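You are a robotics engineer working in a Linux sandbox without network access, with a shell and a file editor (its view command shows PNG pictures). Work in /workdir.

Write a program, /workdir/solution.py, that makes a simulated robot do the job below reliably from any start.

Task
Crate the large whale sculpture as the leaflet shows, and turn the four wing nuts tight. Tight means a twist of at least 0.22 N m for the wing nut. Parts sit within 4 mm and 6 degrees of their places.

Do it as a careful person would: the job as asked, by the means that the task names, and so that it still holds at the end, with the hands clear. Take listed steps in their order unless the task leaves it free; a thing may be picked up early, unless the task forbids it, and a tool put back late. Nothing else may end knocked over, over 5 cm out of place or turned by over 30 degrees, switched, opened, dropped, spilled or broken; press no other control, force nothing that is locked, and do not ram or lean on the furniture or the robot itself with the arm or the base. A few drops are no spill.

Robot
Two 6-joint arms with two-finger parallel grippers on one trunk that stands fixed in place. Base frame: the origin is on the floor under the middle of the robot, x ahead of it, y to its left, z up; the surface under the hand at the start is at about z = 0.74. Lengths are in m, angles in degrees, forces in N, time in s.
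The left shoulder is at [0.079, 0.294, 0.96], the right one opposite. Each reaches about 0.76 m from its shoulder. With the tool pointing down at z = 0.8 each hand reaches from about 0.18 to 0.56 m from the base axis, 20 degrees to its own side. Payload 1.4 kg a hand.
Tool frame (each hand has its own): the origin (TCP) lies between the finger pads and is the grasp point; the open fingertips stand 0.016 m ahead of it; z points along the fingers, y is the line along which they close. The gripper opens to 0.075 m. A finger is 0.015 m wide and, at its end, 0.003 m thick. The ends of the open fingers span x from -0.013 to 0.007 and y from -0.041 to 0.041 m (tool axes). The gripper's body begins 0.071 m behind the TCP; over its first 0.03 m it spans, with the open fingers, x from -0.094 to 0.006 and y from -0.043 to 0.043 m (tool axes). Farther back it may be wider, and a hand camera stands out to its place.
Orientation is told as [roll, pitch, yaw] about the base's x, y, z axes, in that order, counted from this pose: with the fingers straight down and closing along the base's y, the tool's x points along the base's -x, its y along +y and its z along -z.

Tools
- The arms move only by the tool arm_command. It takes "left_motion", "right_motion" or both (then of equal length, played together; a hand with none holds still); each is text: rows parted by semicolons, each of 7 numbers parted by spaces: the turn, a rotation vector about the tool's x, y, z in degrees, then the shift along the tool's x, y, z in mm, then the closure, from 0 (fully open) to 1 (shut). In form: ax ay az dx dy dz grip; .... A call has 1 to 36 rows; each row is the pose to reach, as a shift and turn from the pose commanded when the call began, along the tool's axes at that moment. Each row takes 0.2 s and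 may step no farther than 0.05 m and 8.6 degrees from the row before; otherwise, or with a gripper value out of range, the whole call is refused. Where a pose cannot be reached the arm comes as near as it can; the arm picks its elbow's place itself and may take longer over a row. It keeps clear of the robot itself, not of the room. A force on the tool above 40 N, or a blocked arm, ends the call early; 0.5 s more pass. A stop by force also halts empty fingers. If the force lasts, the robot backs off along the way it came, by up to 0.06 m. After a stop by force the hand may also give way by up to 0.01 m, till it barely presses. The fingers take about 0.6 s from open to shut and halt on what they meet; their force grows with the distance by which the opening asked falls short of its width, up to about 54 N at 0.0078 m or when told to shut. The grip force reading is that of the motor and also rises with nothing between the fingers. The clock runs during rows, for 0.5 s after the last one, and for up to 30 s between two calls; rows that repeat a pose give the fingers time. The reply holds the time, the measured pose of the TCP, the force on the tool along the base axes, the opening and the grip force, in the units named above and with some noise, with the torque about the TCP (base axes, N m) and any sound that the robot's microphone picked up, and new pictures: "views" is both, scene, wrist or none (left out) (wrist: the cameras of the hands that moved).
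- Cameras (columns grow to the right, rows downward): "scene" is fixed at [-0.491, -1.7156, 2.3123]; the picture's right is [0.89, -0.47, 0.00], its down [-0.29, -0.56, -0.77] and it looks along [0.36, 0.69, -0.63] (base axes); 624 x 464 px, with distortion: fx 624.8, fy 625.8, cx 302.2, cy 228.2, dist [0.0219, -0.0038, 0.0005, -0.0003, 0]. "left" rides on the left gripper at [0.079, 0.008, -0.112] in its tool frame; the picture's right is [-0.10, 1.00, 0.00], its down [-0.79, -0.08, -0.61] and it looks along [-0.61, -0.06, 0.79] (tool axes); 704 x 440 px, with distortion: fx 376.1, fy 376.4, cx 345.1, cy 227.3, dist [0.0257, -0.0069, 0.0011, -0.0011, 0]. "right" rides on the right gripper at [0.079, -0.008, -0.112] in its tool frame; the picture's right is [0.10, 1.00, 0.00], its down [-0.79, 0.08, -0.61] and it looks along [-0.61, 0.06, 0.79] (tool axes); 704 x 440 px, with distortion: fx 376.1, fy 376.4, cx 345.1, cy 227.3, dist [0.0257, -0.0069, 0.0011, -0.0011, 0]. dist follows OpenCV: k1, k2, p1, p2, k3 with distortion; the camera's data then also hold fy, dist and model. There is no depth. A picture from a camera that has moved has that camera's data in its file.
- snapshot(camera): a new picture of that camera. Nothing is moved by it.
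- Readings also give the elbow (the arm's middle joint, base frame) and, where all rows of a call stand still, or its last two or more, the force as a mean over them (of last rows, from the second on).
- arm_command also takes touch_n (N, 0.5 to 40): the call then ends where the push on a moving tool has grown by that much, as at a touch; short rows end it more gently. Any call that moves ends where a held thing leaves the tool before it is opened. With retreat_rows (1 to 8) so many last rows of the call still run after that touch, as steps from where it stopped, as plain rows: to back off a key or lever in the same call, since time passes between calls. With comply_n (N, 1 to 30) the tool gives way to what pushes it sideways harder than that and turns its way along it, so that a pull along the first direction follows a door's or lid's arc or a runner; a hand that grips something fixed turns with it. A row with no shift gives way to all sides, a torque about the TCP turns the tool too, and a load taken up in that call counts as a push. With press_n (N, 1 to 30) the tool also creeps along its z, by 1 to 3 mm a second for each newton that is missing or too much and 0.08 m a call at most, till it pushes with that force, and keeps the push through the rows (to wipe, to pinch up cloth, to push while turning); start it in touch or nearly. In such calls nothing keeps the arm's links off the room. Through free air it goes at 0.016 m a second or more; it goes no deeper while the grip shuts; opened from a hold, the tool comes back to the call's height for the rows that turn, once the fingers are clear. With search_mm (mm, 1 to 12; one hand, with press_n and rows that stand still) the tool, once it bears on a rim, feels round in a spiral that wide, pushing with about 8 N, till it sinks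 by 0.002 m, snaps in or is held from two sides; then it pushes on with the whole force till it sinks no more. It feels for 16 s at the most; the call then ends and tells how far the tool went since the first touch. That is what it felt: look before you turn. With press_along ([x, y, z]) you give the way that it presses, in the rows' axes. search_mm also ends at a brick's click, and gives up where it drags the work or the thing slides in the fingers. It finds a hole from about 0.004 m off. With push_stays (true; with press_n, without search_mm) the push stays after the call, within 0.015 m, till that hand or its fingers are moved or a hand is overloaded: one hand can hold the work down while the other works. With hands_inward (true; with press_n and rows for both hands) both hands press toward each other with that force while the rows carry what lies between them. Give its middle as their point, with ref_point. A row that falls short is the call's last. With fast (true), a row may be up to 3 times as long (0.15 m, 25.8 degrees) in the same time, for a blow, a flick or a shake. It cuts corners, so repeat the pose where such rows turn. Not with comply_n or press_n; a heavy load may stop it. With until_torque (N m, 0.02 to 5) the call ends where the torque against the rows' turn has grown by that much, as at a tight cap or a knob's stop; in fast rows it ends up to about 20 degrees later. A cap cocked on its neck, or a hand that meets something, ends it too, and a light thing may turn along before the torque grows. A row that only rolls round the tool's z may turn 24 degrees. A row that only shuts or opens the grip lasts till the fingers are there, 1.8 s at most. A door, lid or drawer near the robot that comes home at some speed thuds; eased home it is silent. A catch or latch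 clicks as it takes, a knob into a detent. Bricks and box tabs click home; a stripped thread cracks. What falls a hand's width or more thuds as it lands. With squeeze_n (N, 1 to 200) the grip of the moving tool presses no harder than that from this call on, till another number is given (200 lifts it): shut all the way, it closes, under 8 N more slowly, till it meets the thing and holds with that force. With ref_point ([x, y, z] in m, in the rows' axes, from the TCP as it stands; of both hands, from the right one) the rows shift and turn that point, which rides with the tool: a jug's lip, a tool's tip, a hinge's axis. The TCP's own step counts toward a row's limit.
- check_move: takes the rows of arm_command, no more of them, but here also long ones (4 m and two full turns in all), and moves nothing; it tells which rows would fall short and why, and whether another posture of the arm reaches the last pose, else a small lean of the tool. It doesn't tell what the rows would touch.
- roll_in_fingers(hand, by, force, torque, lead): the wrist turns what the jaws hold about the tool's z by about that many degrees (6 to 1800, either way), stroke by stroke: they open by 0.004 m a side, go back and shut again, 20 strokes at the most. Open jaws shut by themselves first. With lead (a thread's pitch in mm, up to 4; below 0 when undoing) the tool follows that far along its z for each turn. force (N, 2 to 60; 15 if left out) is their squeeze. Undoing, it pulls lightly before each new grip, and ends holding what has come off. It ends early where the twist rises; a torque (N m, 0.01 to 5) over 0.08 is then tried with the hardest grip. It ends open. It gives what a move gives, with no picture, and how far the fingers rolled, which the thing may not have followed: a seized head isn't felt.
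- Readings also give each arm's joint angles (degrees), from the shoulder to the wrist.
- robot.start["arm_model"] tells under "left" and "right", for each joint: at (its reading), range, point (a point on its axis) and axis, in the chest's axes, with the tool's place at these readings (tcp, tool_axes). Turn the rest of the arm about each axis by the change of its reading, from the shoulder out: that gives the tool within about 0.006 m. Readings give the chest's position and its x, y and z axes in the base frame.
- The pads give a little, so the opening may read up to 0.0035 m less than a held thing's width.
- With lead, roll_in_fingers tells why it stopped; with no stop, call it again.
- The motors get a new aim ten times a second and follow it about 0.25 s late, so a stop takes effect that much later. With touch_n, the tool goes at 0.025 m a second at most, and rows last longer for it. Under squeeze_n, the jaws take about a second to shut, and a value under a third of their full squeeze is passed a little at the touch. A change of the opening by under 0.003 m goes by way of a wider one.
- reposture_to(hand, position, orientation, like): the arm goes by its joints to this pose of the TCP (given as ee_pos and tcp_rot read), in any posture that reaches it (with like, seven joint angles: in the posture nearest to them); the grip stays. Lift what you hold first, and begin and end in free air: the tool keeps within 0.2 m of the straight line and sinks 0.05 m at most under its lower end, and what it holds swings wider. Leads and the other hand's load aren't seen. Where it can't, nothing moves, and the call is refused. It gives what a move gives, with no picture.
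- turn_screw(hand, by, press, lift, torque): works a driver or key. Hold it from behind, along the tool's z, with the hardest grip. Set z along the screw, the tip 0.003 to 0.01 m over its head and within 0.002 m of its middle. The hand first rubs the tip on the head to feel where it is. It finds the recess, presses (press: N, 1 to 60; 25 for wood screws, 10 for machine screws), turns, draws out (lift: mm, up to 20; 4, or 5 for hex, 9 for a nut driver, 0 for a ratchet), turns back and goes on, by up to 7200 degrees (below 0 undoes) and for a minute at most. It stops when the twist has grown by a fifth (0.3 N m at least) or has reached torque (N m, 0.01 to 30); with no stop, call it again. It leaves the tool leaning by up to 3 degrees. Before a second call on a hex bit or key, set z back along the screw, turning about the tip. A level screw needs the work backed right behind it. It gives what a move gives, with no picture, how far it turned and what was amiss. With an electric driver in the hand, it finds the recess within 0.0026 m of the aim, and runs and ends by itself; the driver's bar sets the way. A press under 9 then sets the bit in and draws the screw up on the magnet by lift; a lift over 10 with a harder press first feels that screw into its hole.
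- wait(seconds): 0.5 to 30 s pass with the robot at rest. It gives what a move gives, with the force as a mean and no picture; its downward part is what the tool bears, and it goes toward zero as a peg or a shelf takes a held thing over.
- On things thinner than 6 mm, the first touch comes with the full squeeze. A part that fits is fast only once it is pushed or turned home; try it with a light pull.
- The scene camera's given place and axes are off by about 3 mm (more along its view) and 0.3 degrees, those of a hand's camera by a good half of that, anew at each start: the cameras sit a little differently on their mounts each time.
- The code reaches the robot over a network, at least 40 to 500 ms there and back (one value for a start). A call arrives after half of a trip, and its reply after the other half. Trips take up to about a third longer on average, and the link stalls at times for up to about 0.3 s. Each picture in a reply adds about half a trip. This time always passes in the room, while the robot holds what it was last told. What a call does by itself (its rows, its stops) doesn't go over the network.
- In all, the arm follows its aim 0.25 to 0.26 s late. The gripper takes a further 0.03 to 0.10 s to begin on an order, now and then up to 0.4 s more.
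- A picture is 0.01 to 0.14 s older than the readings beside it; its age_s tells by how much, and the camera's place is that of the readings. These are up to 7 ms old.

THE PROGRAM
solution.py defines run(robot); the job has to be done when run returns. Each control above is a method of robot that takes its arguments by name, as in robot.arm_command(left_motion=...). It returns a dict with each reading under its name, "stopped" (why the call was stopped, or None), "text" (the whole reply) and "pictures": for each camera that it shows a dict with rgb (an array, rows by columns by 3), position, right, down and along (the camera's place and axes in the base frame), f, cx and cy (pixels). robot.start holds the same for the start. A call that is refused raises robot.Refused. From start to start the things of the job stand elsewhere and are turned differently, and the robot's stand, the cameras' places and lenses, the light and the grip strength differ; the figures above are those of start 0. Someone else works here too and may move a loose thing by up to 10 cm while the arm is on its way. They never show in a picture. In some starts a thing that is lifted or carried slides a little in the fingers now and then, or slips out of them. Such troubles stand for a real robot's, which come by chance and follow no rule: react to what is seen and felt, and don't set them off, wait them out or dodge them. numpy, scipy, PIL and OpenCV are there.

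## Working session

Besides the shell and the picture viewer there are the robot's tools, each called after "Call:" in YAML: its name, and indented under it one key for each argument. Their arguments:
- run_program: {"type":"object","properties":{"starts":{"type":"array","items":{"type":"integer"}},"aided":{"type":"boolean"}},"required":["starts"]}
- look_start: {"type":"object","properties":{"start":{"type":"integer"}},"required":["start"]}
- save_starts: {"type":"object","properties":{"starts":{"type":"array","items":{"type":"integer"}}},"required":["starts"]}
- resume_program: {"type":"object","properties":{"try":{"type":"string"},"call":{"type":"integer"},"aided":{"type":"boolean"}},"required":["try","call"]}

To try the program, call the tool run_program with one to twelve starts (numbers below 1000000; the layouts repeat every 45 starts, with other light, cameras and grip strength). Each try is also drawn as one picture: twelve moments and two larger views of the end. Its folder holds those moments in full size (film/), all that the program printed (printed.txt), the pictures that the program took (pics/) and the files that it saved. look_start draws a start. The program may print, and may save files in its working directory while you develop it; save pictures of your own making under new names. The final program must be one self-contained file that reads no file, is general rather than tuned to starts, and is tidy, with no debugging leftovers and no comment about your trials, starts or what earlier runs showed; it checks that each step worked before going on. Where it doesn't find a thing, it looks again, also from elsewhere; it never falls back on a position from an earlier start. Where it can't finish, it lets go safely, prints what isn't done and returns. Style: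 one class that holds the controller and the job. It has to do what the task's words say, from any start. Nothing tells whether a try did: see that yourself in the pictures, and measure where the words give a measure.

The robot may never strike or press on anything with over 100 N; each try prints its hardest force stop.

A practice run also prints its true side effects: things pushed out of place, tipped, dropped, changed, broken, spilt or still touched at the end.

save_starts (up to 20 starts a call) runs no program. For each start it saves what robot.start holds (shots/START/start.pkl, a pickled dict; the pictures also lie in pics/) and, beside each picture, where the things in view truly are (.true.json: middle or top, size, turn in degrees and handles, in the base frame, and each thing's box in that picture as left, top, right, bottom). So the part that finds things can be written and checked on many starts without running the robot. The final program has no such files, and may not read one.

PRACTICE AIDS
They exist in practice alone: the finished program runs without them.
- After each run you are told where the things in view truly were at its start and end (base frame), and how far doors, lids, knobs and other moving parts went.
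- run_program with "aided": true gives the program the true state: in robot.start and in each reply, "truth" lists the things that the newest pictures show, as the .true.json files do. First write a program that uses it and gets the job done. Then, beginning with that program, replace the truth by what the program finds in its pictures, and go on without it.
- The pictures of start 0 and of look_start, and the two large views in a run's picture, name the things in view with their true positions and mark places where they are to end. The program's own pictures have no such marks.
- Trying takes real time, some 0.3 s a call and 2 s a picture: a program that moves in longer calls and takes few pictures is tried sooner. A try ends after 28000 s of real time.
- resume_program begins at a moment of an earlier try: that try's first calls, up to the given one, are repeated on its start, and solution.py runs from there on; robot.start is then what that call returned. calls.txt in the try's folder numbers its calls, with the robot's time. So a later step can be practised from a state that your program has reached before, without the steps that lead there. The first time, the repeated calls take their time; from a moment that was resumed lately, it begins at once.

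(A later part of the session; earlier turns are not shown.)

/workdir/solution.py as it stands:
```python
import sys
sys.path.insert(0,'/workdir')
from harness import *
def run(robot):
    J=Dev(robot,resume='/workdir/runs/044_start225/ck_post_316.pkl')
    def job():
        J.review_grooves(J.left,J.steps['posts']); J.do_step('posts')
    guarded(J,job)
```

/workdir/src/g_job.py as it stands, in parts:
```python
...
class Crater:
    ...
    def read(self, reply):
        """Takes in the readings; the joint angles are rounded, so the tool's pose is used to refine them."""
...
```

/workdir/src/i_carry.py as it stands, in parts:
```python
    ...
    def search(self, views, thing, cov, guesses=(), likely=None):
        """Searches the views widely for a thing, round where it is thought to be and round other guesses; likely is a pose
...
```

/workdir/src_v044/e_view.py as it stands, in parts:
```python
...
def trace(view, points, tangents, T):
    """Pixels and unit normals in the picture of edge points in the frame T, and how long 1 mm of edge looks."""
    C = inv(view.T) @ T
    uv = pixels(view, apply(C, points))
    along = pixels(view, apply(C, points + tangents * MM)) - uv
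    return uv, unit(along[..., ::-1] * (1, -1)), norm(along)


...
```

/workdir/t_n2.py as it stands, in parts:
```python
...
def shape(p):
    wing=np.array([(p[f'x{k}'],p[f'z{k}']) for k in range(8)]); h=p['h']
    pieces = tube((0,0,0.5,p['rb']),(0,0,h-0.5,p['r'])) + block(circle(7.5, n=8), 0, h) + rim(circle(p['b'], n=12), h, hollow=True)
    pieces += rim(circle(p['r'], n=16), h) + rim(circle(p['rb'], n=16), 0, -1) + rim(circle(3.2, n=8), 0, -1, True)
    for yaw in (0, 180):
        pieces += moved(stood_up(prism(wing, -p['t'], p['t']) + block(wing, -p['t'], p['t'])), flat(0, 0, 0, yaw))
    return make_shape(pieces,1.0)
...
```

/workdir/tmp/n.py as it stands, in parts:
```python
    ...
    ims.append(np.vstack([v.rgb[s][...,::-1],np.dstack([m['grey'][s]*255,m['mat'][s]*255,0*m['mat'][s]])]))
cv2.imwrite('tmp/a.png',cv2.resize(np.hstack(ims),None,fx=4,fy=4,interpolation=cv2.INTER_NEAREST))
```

```bash
cd /workdir; grep "grooves\|MOVE\|TROUBLE" runs/045_start225/trace.txt | cut -c1-130; python build.py final; python - <<'E'
import ast,re
s=open('/workdir/solution.py').read(); ast.parse(s)
print(len(s.split('\n')), max(map(len,s.split('\n'))), re.findall(r'.*(?:note|truth|open\(|pickle|start \d).*',s)[:5])
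ns={}; exec(s,ns); print([k for k,v in ns.items() if isinstance(v,type) and v.__module__=='builtins' or k=='Crater'])
E
python -m pyflakes solution.py 2>&1 | head; head -30 solution.py; cp -r src src_v046; cp solution.py final_v046.py
```

```text
[316 675] grooves 0.00 0 0 0.0 0.0 0.0 F [ 1. -1. -1.] w 36.2
[321 689] grooves 0.84 36 15 0.2 0.2 89.7 F [ 1. -0.  0.] w 0.0
[324 699] grooves 0.86 80 25 0.2 -0.0 89.7 F [1. 0. 1.] w 0.0
[324 699] grooves 0.89 39 9 0.1 -0.1 -0.1 F [1. 0. 1.] w 0.0
[327 707] grooves 0.89 117 35 0.2 -0.2 -0.2 F [-0. -0.  1.] w 0.0
[327 707] grooves 0.84 87 34 0.0 0.3 0.0 F [-0. -0.  1.] w 0.0
[327 707] grooves 0.80 10 2 0.3 -0.3 0.2 F [-0. -0.  1.] w 0.0
[329 711] grooves 0.89 63 21 -0.1 0.2 0.5 F [ 1. -2.  0.] w 0.0
[329 711] MOVE post (62.8 117.9 -5.2|0.2 0.2 -89.9) l12/12:0.5 pinch [ 0.  0. 65.] to (63.0 118.0 -4.8|0.0 0.0 180.0)
[361 766] grooves 0.00 0 0 0.0 0.0 0.0 F [-0. -0. -1.] w 35.3
[365 776] grooves 0.85 33 22 0.5 -0.6 -0.1 F [-2.  2. -0.] w 0.0
[365 776] grooves 0.89 39 12 0.1 -0.3 -0.1 F [-2.  2. -0.] w 0.0
[365 776] grooves 0.88 47 13 -0.3 0.3 0.3 F [-2.  2. -0.] w 0.0
[365 776] grooves 0.00 0 0 0.0 0.0 0.0 F [-2.  2. -0.] w 0.0
[367 781] grooves 0.90 51 18 -0.3 0.2 0.2 F [-1.  3. -1.] w 0.0
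2798 130 ['                self.note_motion(arm, q - arm.q)', '    def note_motion(self, arm, step):']
['Crater']
python3.13: No module named pyflakes
"""Crates the large whale sculpture: cradles, whale, posts, two rounds of slats, lid and four wing nuts.

All poses are 4 x 4 matrices in the crate's frame, whose origin is the middle of the base's top face. The arms' readings
are some degrees off, so one Kalman filter estimates their errors together with the poses of the things, from the edges
of each thing's model fitted to the hand cameras' pictures.
"""
from contextlib import contextmanager, suppress
from types import SimpleNamespace as Record

import cv2
import numpy as np
from scipy.optimize import linear_sum_assignment
from scipy.spatial import ConvexHull
from scipy.spatial.distance import cdist
from scipy.spatial.transform import Rotation

MM = 0.001
DEG = np.pi / 180
EX, EY, EZ = np.eye(3)
CUBE = np.array([(x, y, z) for x in (-1, 1) for y in (-1, 1) for z in (-1, 1)])


# ---------------------------------------------------------------- rigid poses

def among(item, items):
    return any(item is other for other in items)


def unit(v):
    v = np.asarray(v, float)
```

Call:
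run_program:
  starts: [237,243,249,255,261,267]
  aided: false

```text
start 237: the program ran to its end; ended at 1789 s after 933 calls; force stops 0; side effects: none; picture: runs/046_start237/film.png
truly, at the start (base frame, m): foam cradle middle [0.669, -0.251, 0.758], turned -174.0 degrees; foam cradle middle [0.686, -0.35, 0.758], turned -165.0 degrees; large whale sculpture middle [0.657, 0.091, 0.761], turned 104.0 degrees; corner post middle [0.58, -0.384, 0.787], turned -54.0 degrees; corner post middle [0.644, -0.409, 0.787], turned -2.0 degrees; corner post middle [0.507, -0.339, 0.787], turned 73.0 degrees; corner post middle [0.407, -0.356, 0.787], turned 165.0 degrees; long slat middle [0.46, 0.135, 0.768], turned 1.0 degrees; long slat middle [0.46, 0.101, 0.768], turned 1.0 degrees; long slat middle [0.461, 0.067, 0.768], turned 1.0 degrees; long slat middle [0.462, 0.033, 0.768], turned 1.0 degrees; short slat middle [0.483, 0.31, 0.768], turned 5.0 degrees; short slat middle [0.486, 0.276, 0.768], turned 5.0 degrees; short slat middle [0.489, 0.242, 0.768], turned 5.0 degrees; short slat middle [0.492, 0.208, 0.768], turned 5.0 degrees; crate lid middle [0.466, -0.567, 0.756], turned 11.0 degrees
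truly, at the end (base frame, m): foam cradle middle [0.508, -0.14, 0.779], turned 180.0 degrees; large whale sculpture middle [0.508, -0.163, 0.801], turned -90.0 degrees; corner post middle [0.446, -0.044, 0.808], turned -90.0 degrees; corner post middle [0.444, -0.281, 0.808], turned 0.0 degrees; corner post middle [0.571, -0.281, 0.808], turned 90.0 degrees; corner post middle [0.572, -0.045, 0.808], turned 180.0 degrees; long slat middle [0.571, -0.163, 0.788], turned 90.0 degrees; long slat middle [0.571, -0.163, 0.833], turned 90.0 degrees; long slat middle [0.445, -0.164, 0.833], turned 90.0 degrees; long slat middle [0.445, -0.163, 0.788], turned 90.0 degrees; short slat middle [0.508, -0.281, 0.833], turned -180.0 degrees; short slat middle [0.508, -0.045, 0.833], turned -1.0 degrees; short slat middle [0.508, -0.045, 0.788], turned -1.0 degrees; short slat middle [0.508, -0.281, 0.788], turned 0.0 degrees; crate lid middle [0.508, -0.164, 0.872], turned 90.0 degrees; wing nut middle [0.445, -0.28, 0.875], turned 32.0 degrees
wing nuts: the hand has strayed from a nut
The whale is crated and the four wing nuts are tight.

start 243: the program ran to its end; ended at 1899 s after 967 calls; force stops 0; side effects: none; picture: runs/046_start243/film.png
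truly, at the start (base frame, m): foam cradle middle [0.717, -0.04, 0.758], turned 138.0 degrees; foam cradle middle [0.686, 0.106, 0.758], turned 85.0 degrees; large whale sculpture middle [0.689, 0.258, 0.761], turned -81.0 degrees; corner post middle [0.527, -0.251, 0.787], turned 62.0 degrees; corner post middle [0.377, -0.172, 0.787], turned -78.0 degrees; corner post middle [0.713, -0.297, 0.787], turned 169.0 degrees; corner post middle [0.405, -0.257, 0.787], turned 126.0 degrees; long slat middle [0.462, 0.223, 0.768], turned -1.0 degrees; long slat middle [0.462, 0.189, 0.768], turned -1.0 degrees; long slat middle [0.461, 0.155, 0.768], turned -1.0 degrees; long slat middle [0.461, 0.121, 0.768], turned -1.0 degrees; short slat middle [0.488, 0.443, 0.768], turned 8.0 degrees; short slat middle [0.492, 0.409, 0.768], turned 8.0 degrees; short slat middle [0.497, 0.375, 0.768], turned 8.0 degrees; short slat middle [0.502, 0.342, 0.768], turned 8.0 degrees; crate lid middle [0.506, -0.409, 0.756], turned -166.0 degrees
truly, at the end (base frame, m): foam cradle middle [0.508, -0.126, 0.779], turned 180.0 degrees; foam cradle middle [0.508, -0.039, 0.779], turned 180.0 degrees; large whale sculpture middle [0.508, -0.062, 0.801], turned -90.0 degrees; corner post middle [0.571, -0.179, 0.808], turned 89.0 degrees; corner post middle [0.445, -0.18, 0.808], turned 0.0 degrees; corner post middle [0.446, 0.056, 0.808], turned -90.0 degrees; corner post middle [0.572, 0.056, 0.808], turned -180.0 degrees; long slat middle [0.446, -0.062, 0.833], turned -90.0 degrees; long slat middle [0.446, -0.062, 0.788], turned -90.0 degrees; long slat middle [0.572, -0.062, 0.788], turned 90.0 degrees; long slat middle [0.572, -0.062, 0.833], turned 90.0 degrees; short slat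 middle [0.507, -0.18, 0.833], turned -180.0 degrees; short slat middle [0.51, 0.056, 0.788], turned 0.0 degrees; short slat middle [0.509, 0.056, 0.833], turned 0.0 degrees; short slat middle [0.508, -0.18, 0.788], turned 0.0 degrees; crate lid middle [0.509, -0.063, 0.872], turned -91.0 degrees
cradles: something near the cradle has moved
The whale is crated and the four wing nuts are tight.

start 249: the program ran to its end; ended at 2061 s after 898 calls; force stops 0; side effects: none; picture: runs/046_start249/film.png
truly, at the start (base frame, m): foam cradle middle [0.618, -0.241, 0.758], turned 95.0 degrees; foam cradle middle [0.308, -0.293, 0.758], turned -158.0 degrees; large whale sculpture middle [0.66, 0.132, 0.761], turned 176.0 degrees; corner post middle [0.669, -0.51, 0.787], turned -70.0 degrees; corner post middle [0.383, -0.357, 0.787], turned -4.0 degrees; corner post middle [0.568, -0.355, 0.787], turned -68.0 degrees; corner post middle [0.655, -0.156, 0.787], turned -9.0 degrees; long slat middle [0.412, 0.134, 0.768], turned 0.0 degrees; long slat middle [0.412, 0.1, 0.768], turned 0.0 degrees; long slat middle [0.412, 0.066, 0.768], turned 0.0 degrees; long slat middle [0.412, 0.032, 0.768], turned 0.0 degrees; short slat middle [0.424, 0.338, 0.768], turned -21.0 degrees; short slat middle [0.412, 0.306, 0.768], turned -21.0 degrees; short slat middle [0.4, 0.275, 0.768], turned -21.0 degrees; short slat middle [0.388, 0.243, 0.768], turned -21.0 degrees; crate lid middle [0.439, -0.581, 0.756], turned -4.0 degrees
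truly, at the end (base frame, m): foam cradle middle [0.458, -0.141, 0.779], turned 180.0 degrees; large whale sculpture middle [0.458, -0.164, 0.801], turned -90.0 degrees; corner post middle [0.395, -0.045, 0.808], turned -90.0 degrees; corner post middle [0.521, -0.281, 0.808], turned 88.0 degrees; corner post middle [0.522, -0.045, 0.808], turned 180.0 degrees; corner post middle [0.395, -0.281, 0.808], turned 0.0 degrees; long slat middle [0.395, -0.163, 0.833], turned 90.0 degrees; long slat middle [0.522, -0.164, 0.833], turned 90.0 degrees; long slat middle [0.521, -0.164, 0.788], turned 90.0 degrees; long slat middle [0.395, -0.164, 0.788], turned 90.0 degrees; short slat middle [0.458, -0.045, 0.833], turned 0.0 degrees; short slat middle [0.458, -0.281, 0.833], turned -180.0 degrees; short slat middle [0.459, -0.281, 0.788], turned -180.0 degrees; short slat middle [0.458, -0.045, 0.788], turned 0.0 degrees; crate lid middle [0.459, -0.164, 0.872], turned 89.0 degrees; wing nut middle [0.521, -0.281, 0.875], turned 134.0 degrees
posts: the post has slipped out of the fingers
posts: something near the post has moved
upper slats: something near the short slat has moved
upper slats: the hand met something on its way to the short slat
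wing nuts: the nut has slipped out of the fingers
wing nuts: no hand can bring a nut to its place
wing nuts: no hand can bring a nut to its place
wing nuts: the hand met something on its way to the nut
wing nuts: no hand can bring a nut to its place
Giving up: the wing nuts could not be put right
Not done: wing nuts

start 255: the program ran to its end; ended at 1783 s after 870 calls; force stops 0; side effects: none; picture: runs/046_start255/film.png
truly, at the start (base frame, m): foam cradle middle [0.692, 0.119, 0.758], turned 140.0 degrees; foam cradle middle [0.681, 0.031, 0.758], turned -75.0 degrees; large whale sculpture middle [0.695, 0.271, 0.761], turned -9.0 degrees; corner post middle [0.636, -0.107, 0.787], turned 108.0 degrees; corner post middle [0.577, -0.281, 0.787], turned 102.0 degrees; corner post middle [0.436, -0.27, 0.787], turned 121.0 degrees; corner post middle [0.683, -0.244, 0.787], turned 21.0 degrees; long slat middle [0.451, 0.231, 0.768], turned -8.0 degrees; long slat middle [0.446, 0.198, 0.768], turned -8.0 degrees; long slat middle [0.441, 0.164, 0.768], turned -8.0 degrees; long slat middle [0.437, 0.13, 0.768], turned -8.0 degrees; short slat middle [0.421, 0.427, 0.768], turned -7.0 degrees; short slat middle [0.416, 0.394, 0.768], turned -7.0 degrees; short slat middle [0.412, 0.36, 0.768], turned -7.0 degrees; short slat middle [0.408, 0.326, 0.768], turned -7.0 degrees; crate lid middle [0.654, -0.477, 0.756], turned -140.0 degrees
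truly, at the end (base frame, m): foam cradle middle [0.509, -0.04, 0.779], turned 180.0 degrees; foam cradle middle [0.508, -0.126, 0.779], turned 0.0 degrees; large whale sculpture middle [0.508, -0.062, 0.801], turned -90.0 degrees; corner post middle [0.571, -0.181, 0.808], turned 90.0 degrees; corner post middle [0.572, 0.056, 0.808], turned 180.0 degrees; corner post middle [0.446, 0.056, 0.808], turned -90.0 degrees; corner post middle [0.445, -0.18, 0.808], turned 0.0 degrees; long slat middle [0.446, -0.062, 0.833], turned -90.0 degrees; long slat middle [0.572, -0.062, 0.833], turned -90.0 degrees; long slat middle [0.446, -0.062, 0.788], turned -90.0 degrees; long slat middle [0.572, -0.062, 0.788], turned 90.0 degrees; short slat middle [0.508, -0.18, 0.788], turned 180.0 degrees; short slat middle [0.508, -0.18, 0.833], turned 180.0 degrees; short slat middle [0.509, 0.056, 0.788], turned 0.0 degrees; short slat middle [0.508, 0.056, 0.833], turned 0.0 degrees; crate lid middle [0.508, -0.063, 0.872], turned -90.0 degrees
wing nuts: the nut is not where it was
The whale is crated and the four wing nuts are tight.

start 261: the program ran to its end; ended at 1812 s after 953 calls; force stops 0; side effects: none; picture: runs/046_start261/film.png
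truly, at the start (base frame, m): foam cradle middle [0.652, 0.018, 0.758], turned 28.0 degrees; foam cradle middle [0.664, -0.131, 0.758], turned -17.0 degrees; large whale sculpture middle [0.65, 0.189, 0.761], turned 127.0 degrees; corner post middle [0.593, -0.339, 0.787], turned 107.0 degrees; corner post middle [0.304, -0.4, 0.787], turned 0.0 degrees; corner post middle [0.655, -0.348, 0.787], turned -41.0 degrees; corner post middle [0.578, -0.074, 0.787], turned 146.0 degrees; long slat middle [0.411, 0.135, 0.768], turned 0.0 degrees; long slat middle [0.412, 0.101, 0.768], turned 0.0 degrees; long slat middle [0.412, 0.067, 0.768], turned 0.0 degrees; long slat middle [0.412, 0.033, 0.768], turned 0.0 degrees; short slat middle [0.421, 0.322, 0.768], turned 35.0 degrees; short slat middle [0.44, 0.294, 0.768], turned 35.0 degrees; short slat middle [0.46, 0.266, 0.768], turned 35.0 degrees; short slat middle [0.479, 0.238, 0.768], turned 35.0 degrees; crate lid middle [0.487, -0.5, 0.756], turned -167.0 degrees
truly, at the end (base frame, m): foam cradle middle [0.458, -0.139, 0.779], turned 0.0 degrees; foam cradle middle [0.458, -0.226, 0.779], turned 0.0 degrees; large whale sculpture middle [0.458, -0.162, 0.801], turned -90.0 degrees; corner post middle [0.521, -0.28, 0.808], turned 90.0 degrees; corner post middle [0.395, -0.28, 0.808], turned 0.0 degrees; corner post middle [0.395, -0.043, 0.808], turned -90.0 degrees; corner post middle [0.522, -0.044, 0.808], turned 180.0 degrees; long slat middle [0.521, -0.162, 0.788], turned 90.0 degrees; long slat middle [0.521, -0.162, 0.833], turned 90.0 degrees; long slat middle [0.395, -0.162, 0.833], turned 90.0 degrees; long slat middle [0.395, -0.161, 0.788], turned 90.0 degrees; short slat middle [0.459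, -0.043, 0.833], turned 0.0 degrees; short slat middle [0.458, -0.28, 0.833], turned 0.0 degrees; short slat middle [0.458, -0.044, 0.788], turned -1.0 degrees; short slat middle [0.458, -0.28, 0.788], turned -180.0 degrees; crate lid middle [0.458, -0.162, 0.872], turned -90.0 degrees
wing nuts: the nut is not where it was
wing nuts: the hand has strayed from a nut
wing nuts: the hand was stopped beside a nut
wing nuts: the hand has strayed from a nut
wing nuts: the hand has strayed from a nut
wing nuts: the hand has strayed from a nut
The whale is crated and the four wing nuts are tight.

start 267: the program ran to its end; ended at 1844 s after 801 calls; force stops 0; side effects: none; picture: runs/046_start267/film.png
truly, at the start (base frame, m): foam cradle middle [0.525, 0.138, 0.758], turned -106.0 degrees; foam cradle middle [0.593, 0.092, 0.758], turned 37.0 degrees; large whale sculpture middle [0.588, 0.321, 0.761], turned 20.0 degrees; corner post middle [0.615, -0.303, 0.787], turned 179.0 degrees; corner post middle [0.309, -0.246, 0.787], turned 150.0 degrees; corner post middle [0.489, -0.231, 0.787], turned 92.0 degrees; corner post middle [0.481, -0.337, 0.787], turned -175.0 degrees; long slat middle [0.329, 0.231, 0.768], turned -5.0 degrees; long slat middle [0.326, 0.197, 0.768], turned -5.0 degrees; long slat middle [0.323, 0.163, 0.768], turned -5.0 degrees; long slat middle [0.32, 0.129, 0.768], turned -5.0 degrees; short slat middle [0.397, 0.425, 0.768], turned -20.0 degrees; short slat middle [0.385, 0.393, 0.768], turned -20.0 degrees; short slat middle [0.373, 0.361, 0.768], turned -20.0 degrees; short slat middle [0.362, 0.329, 0.768], turned -20.0 degrees; crate lid middle [0.391, -0.478, 0.756], turned -7.0 degrees
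truly, at the end (base frame, m): foam cradle middle [0.408, -0.041, 0.779], turned 0.0 degrees; foam cradle middle [0.408, -0.128, 0.779], turned 0.0 degrees; large whale sculpture middle [0.408, -0.064, 0.801], turned -90.0 degrees; corner post middle [0.346, 0.055, 0.808], turned -90.0 degrees; corner post middle [0.472, 0.054, 0.808], turned 180.0 degrees; corner post middle [0.471, -0.182, 0.808], turned 89.0 degrees; corner post middle [0.345, -0.181, 0.808], turned 0.0 degrees; long slat middle [0.345, -0.062, 0.788], turned -90.0 degrees; long slat middle [0.346, -0.062, 0.833], turned -90.0 degrees; long slat middle [0.472, -0.064, 0.833], turned 90.0 degrees; long slat middle [0.471, -0.064, 0.788], turned 90.0 degrees; short slat middle [0.408, 0.054, 0.788], turned 0.0 degrees; short slat middle [0.407, -0.181, 0.833], turned 0.0 degrees; short slat middle [0.408, -0.181, 0.788], turned 180.0 degrees; short slat middle [0.408, 0.054, 0.833], turned 0.0 degrees; crate lid middle [0.409, -0.062, 0.872], turned 90.0 degrees
The whale is crated and the four wing nuts are tight.
```

```bash
cd /workdir; cmp solution.py final_v046.py && echo same; ls runs/046_start261 runs/046_start261/film; python - <<'E'
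import cv2,numpy as np
ims=[]
for n in (237,243,249,255,261,267):
    im=cv2.imread(f'runs/046_start{n}/film.png'); h,w=im.shape[:2]
    ims.append((n,im))
print(h,w)
rows=[]
for n,im in ims:
    t=im[int(h*0.55):]; t=cv2.resize(t,None,fx=950/w,fy=950/w,interpolation=cv2.INTER_AREA); cv2.putText(t,str(n),(5,30),0,1,(0,255,255),2); rows.append(t)
cv2.imwrite('tmp/a.png',np.vstack([np.hstack(rows[i:i+2]) for i in (0,2,4)]))
E
for n in 226 227 228 230 231 232 233 234 235 236; do python - $n <<'E'
import sys,re
L=open(f'/workdir/runs/044_start{sys.argv[1]}/trace.txt').read().split('\n'); last=None; out=[]
for l in L:
    m=re.search(r'\] twist \S+ \S+ (\S+)',l)
    if m: last=m.group(1)
    if '] tight' in l: out.append(last)
print(sys.argv[1],out)
E
done
```

```text
same
runs/046_start261:
calls.txt
film
film.png
pics
printed.txt
solution.py

runs/046_start261/film:
00_0s.png
01_49s.png
02_104s.png
03_179s.png
04_281s.png
05_445s.png
06_614s.png
07_850s.png
08_1057s.png
09_1305s.png
10_1528s.png
11_1812s.png
1000 1280
226 ['0.55', '0.54', '0.59', '0.44']
227 ['0.50', '0.42', '0.44', '0.59']
228 ['0.47', '0.84', '0.48', '0.46']
230 ['0.47', '0.43', '0.46', '0.40']
231 ['1.12', '0.44', '0.57', '0.57']
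232 ['0.45', '0.44', '0.53', '0.44']
233 ['0.48', '0.56', '0.52', '0.48']
234 ['0.46', '0.44', '0.66', '0.65']
235 ['0.43', '0.44', '0.47', '0.42']
236 ['0.73', '0.48', '0.47', '0.51']
```

View /workdir/tmp/a.png

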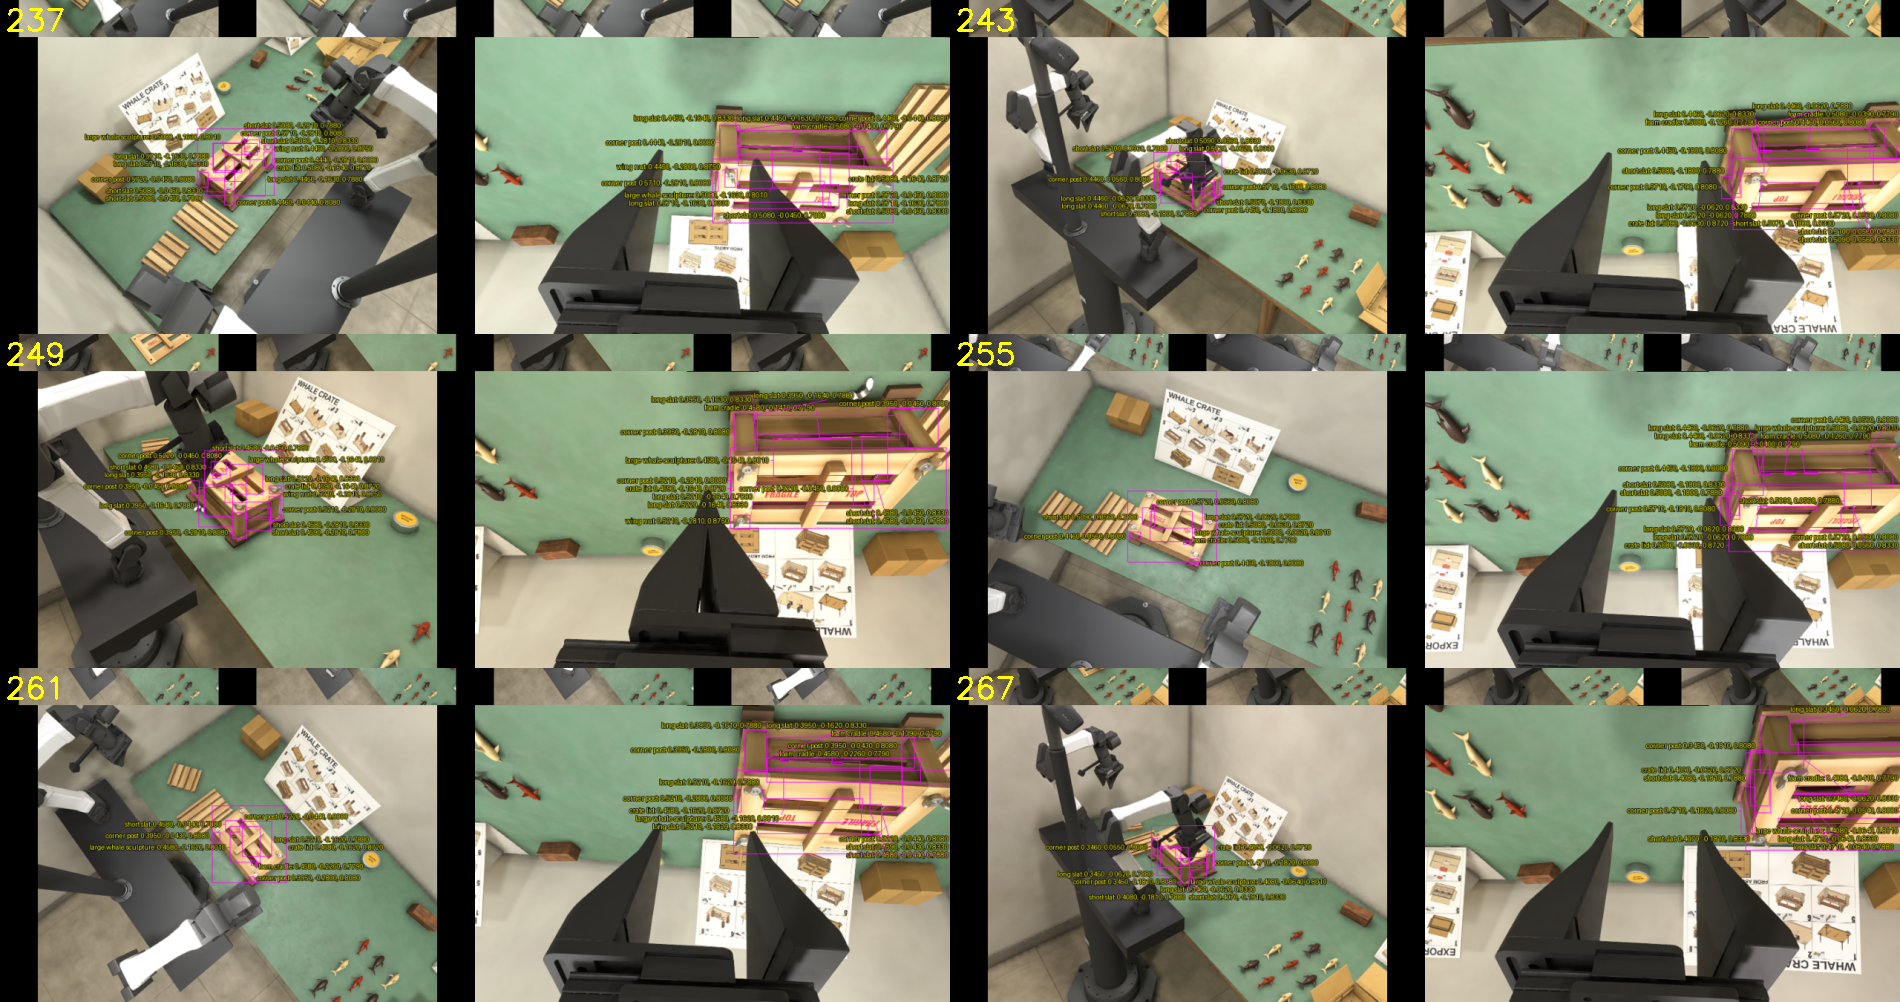

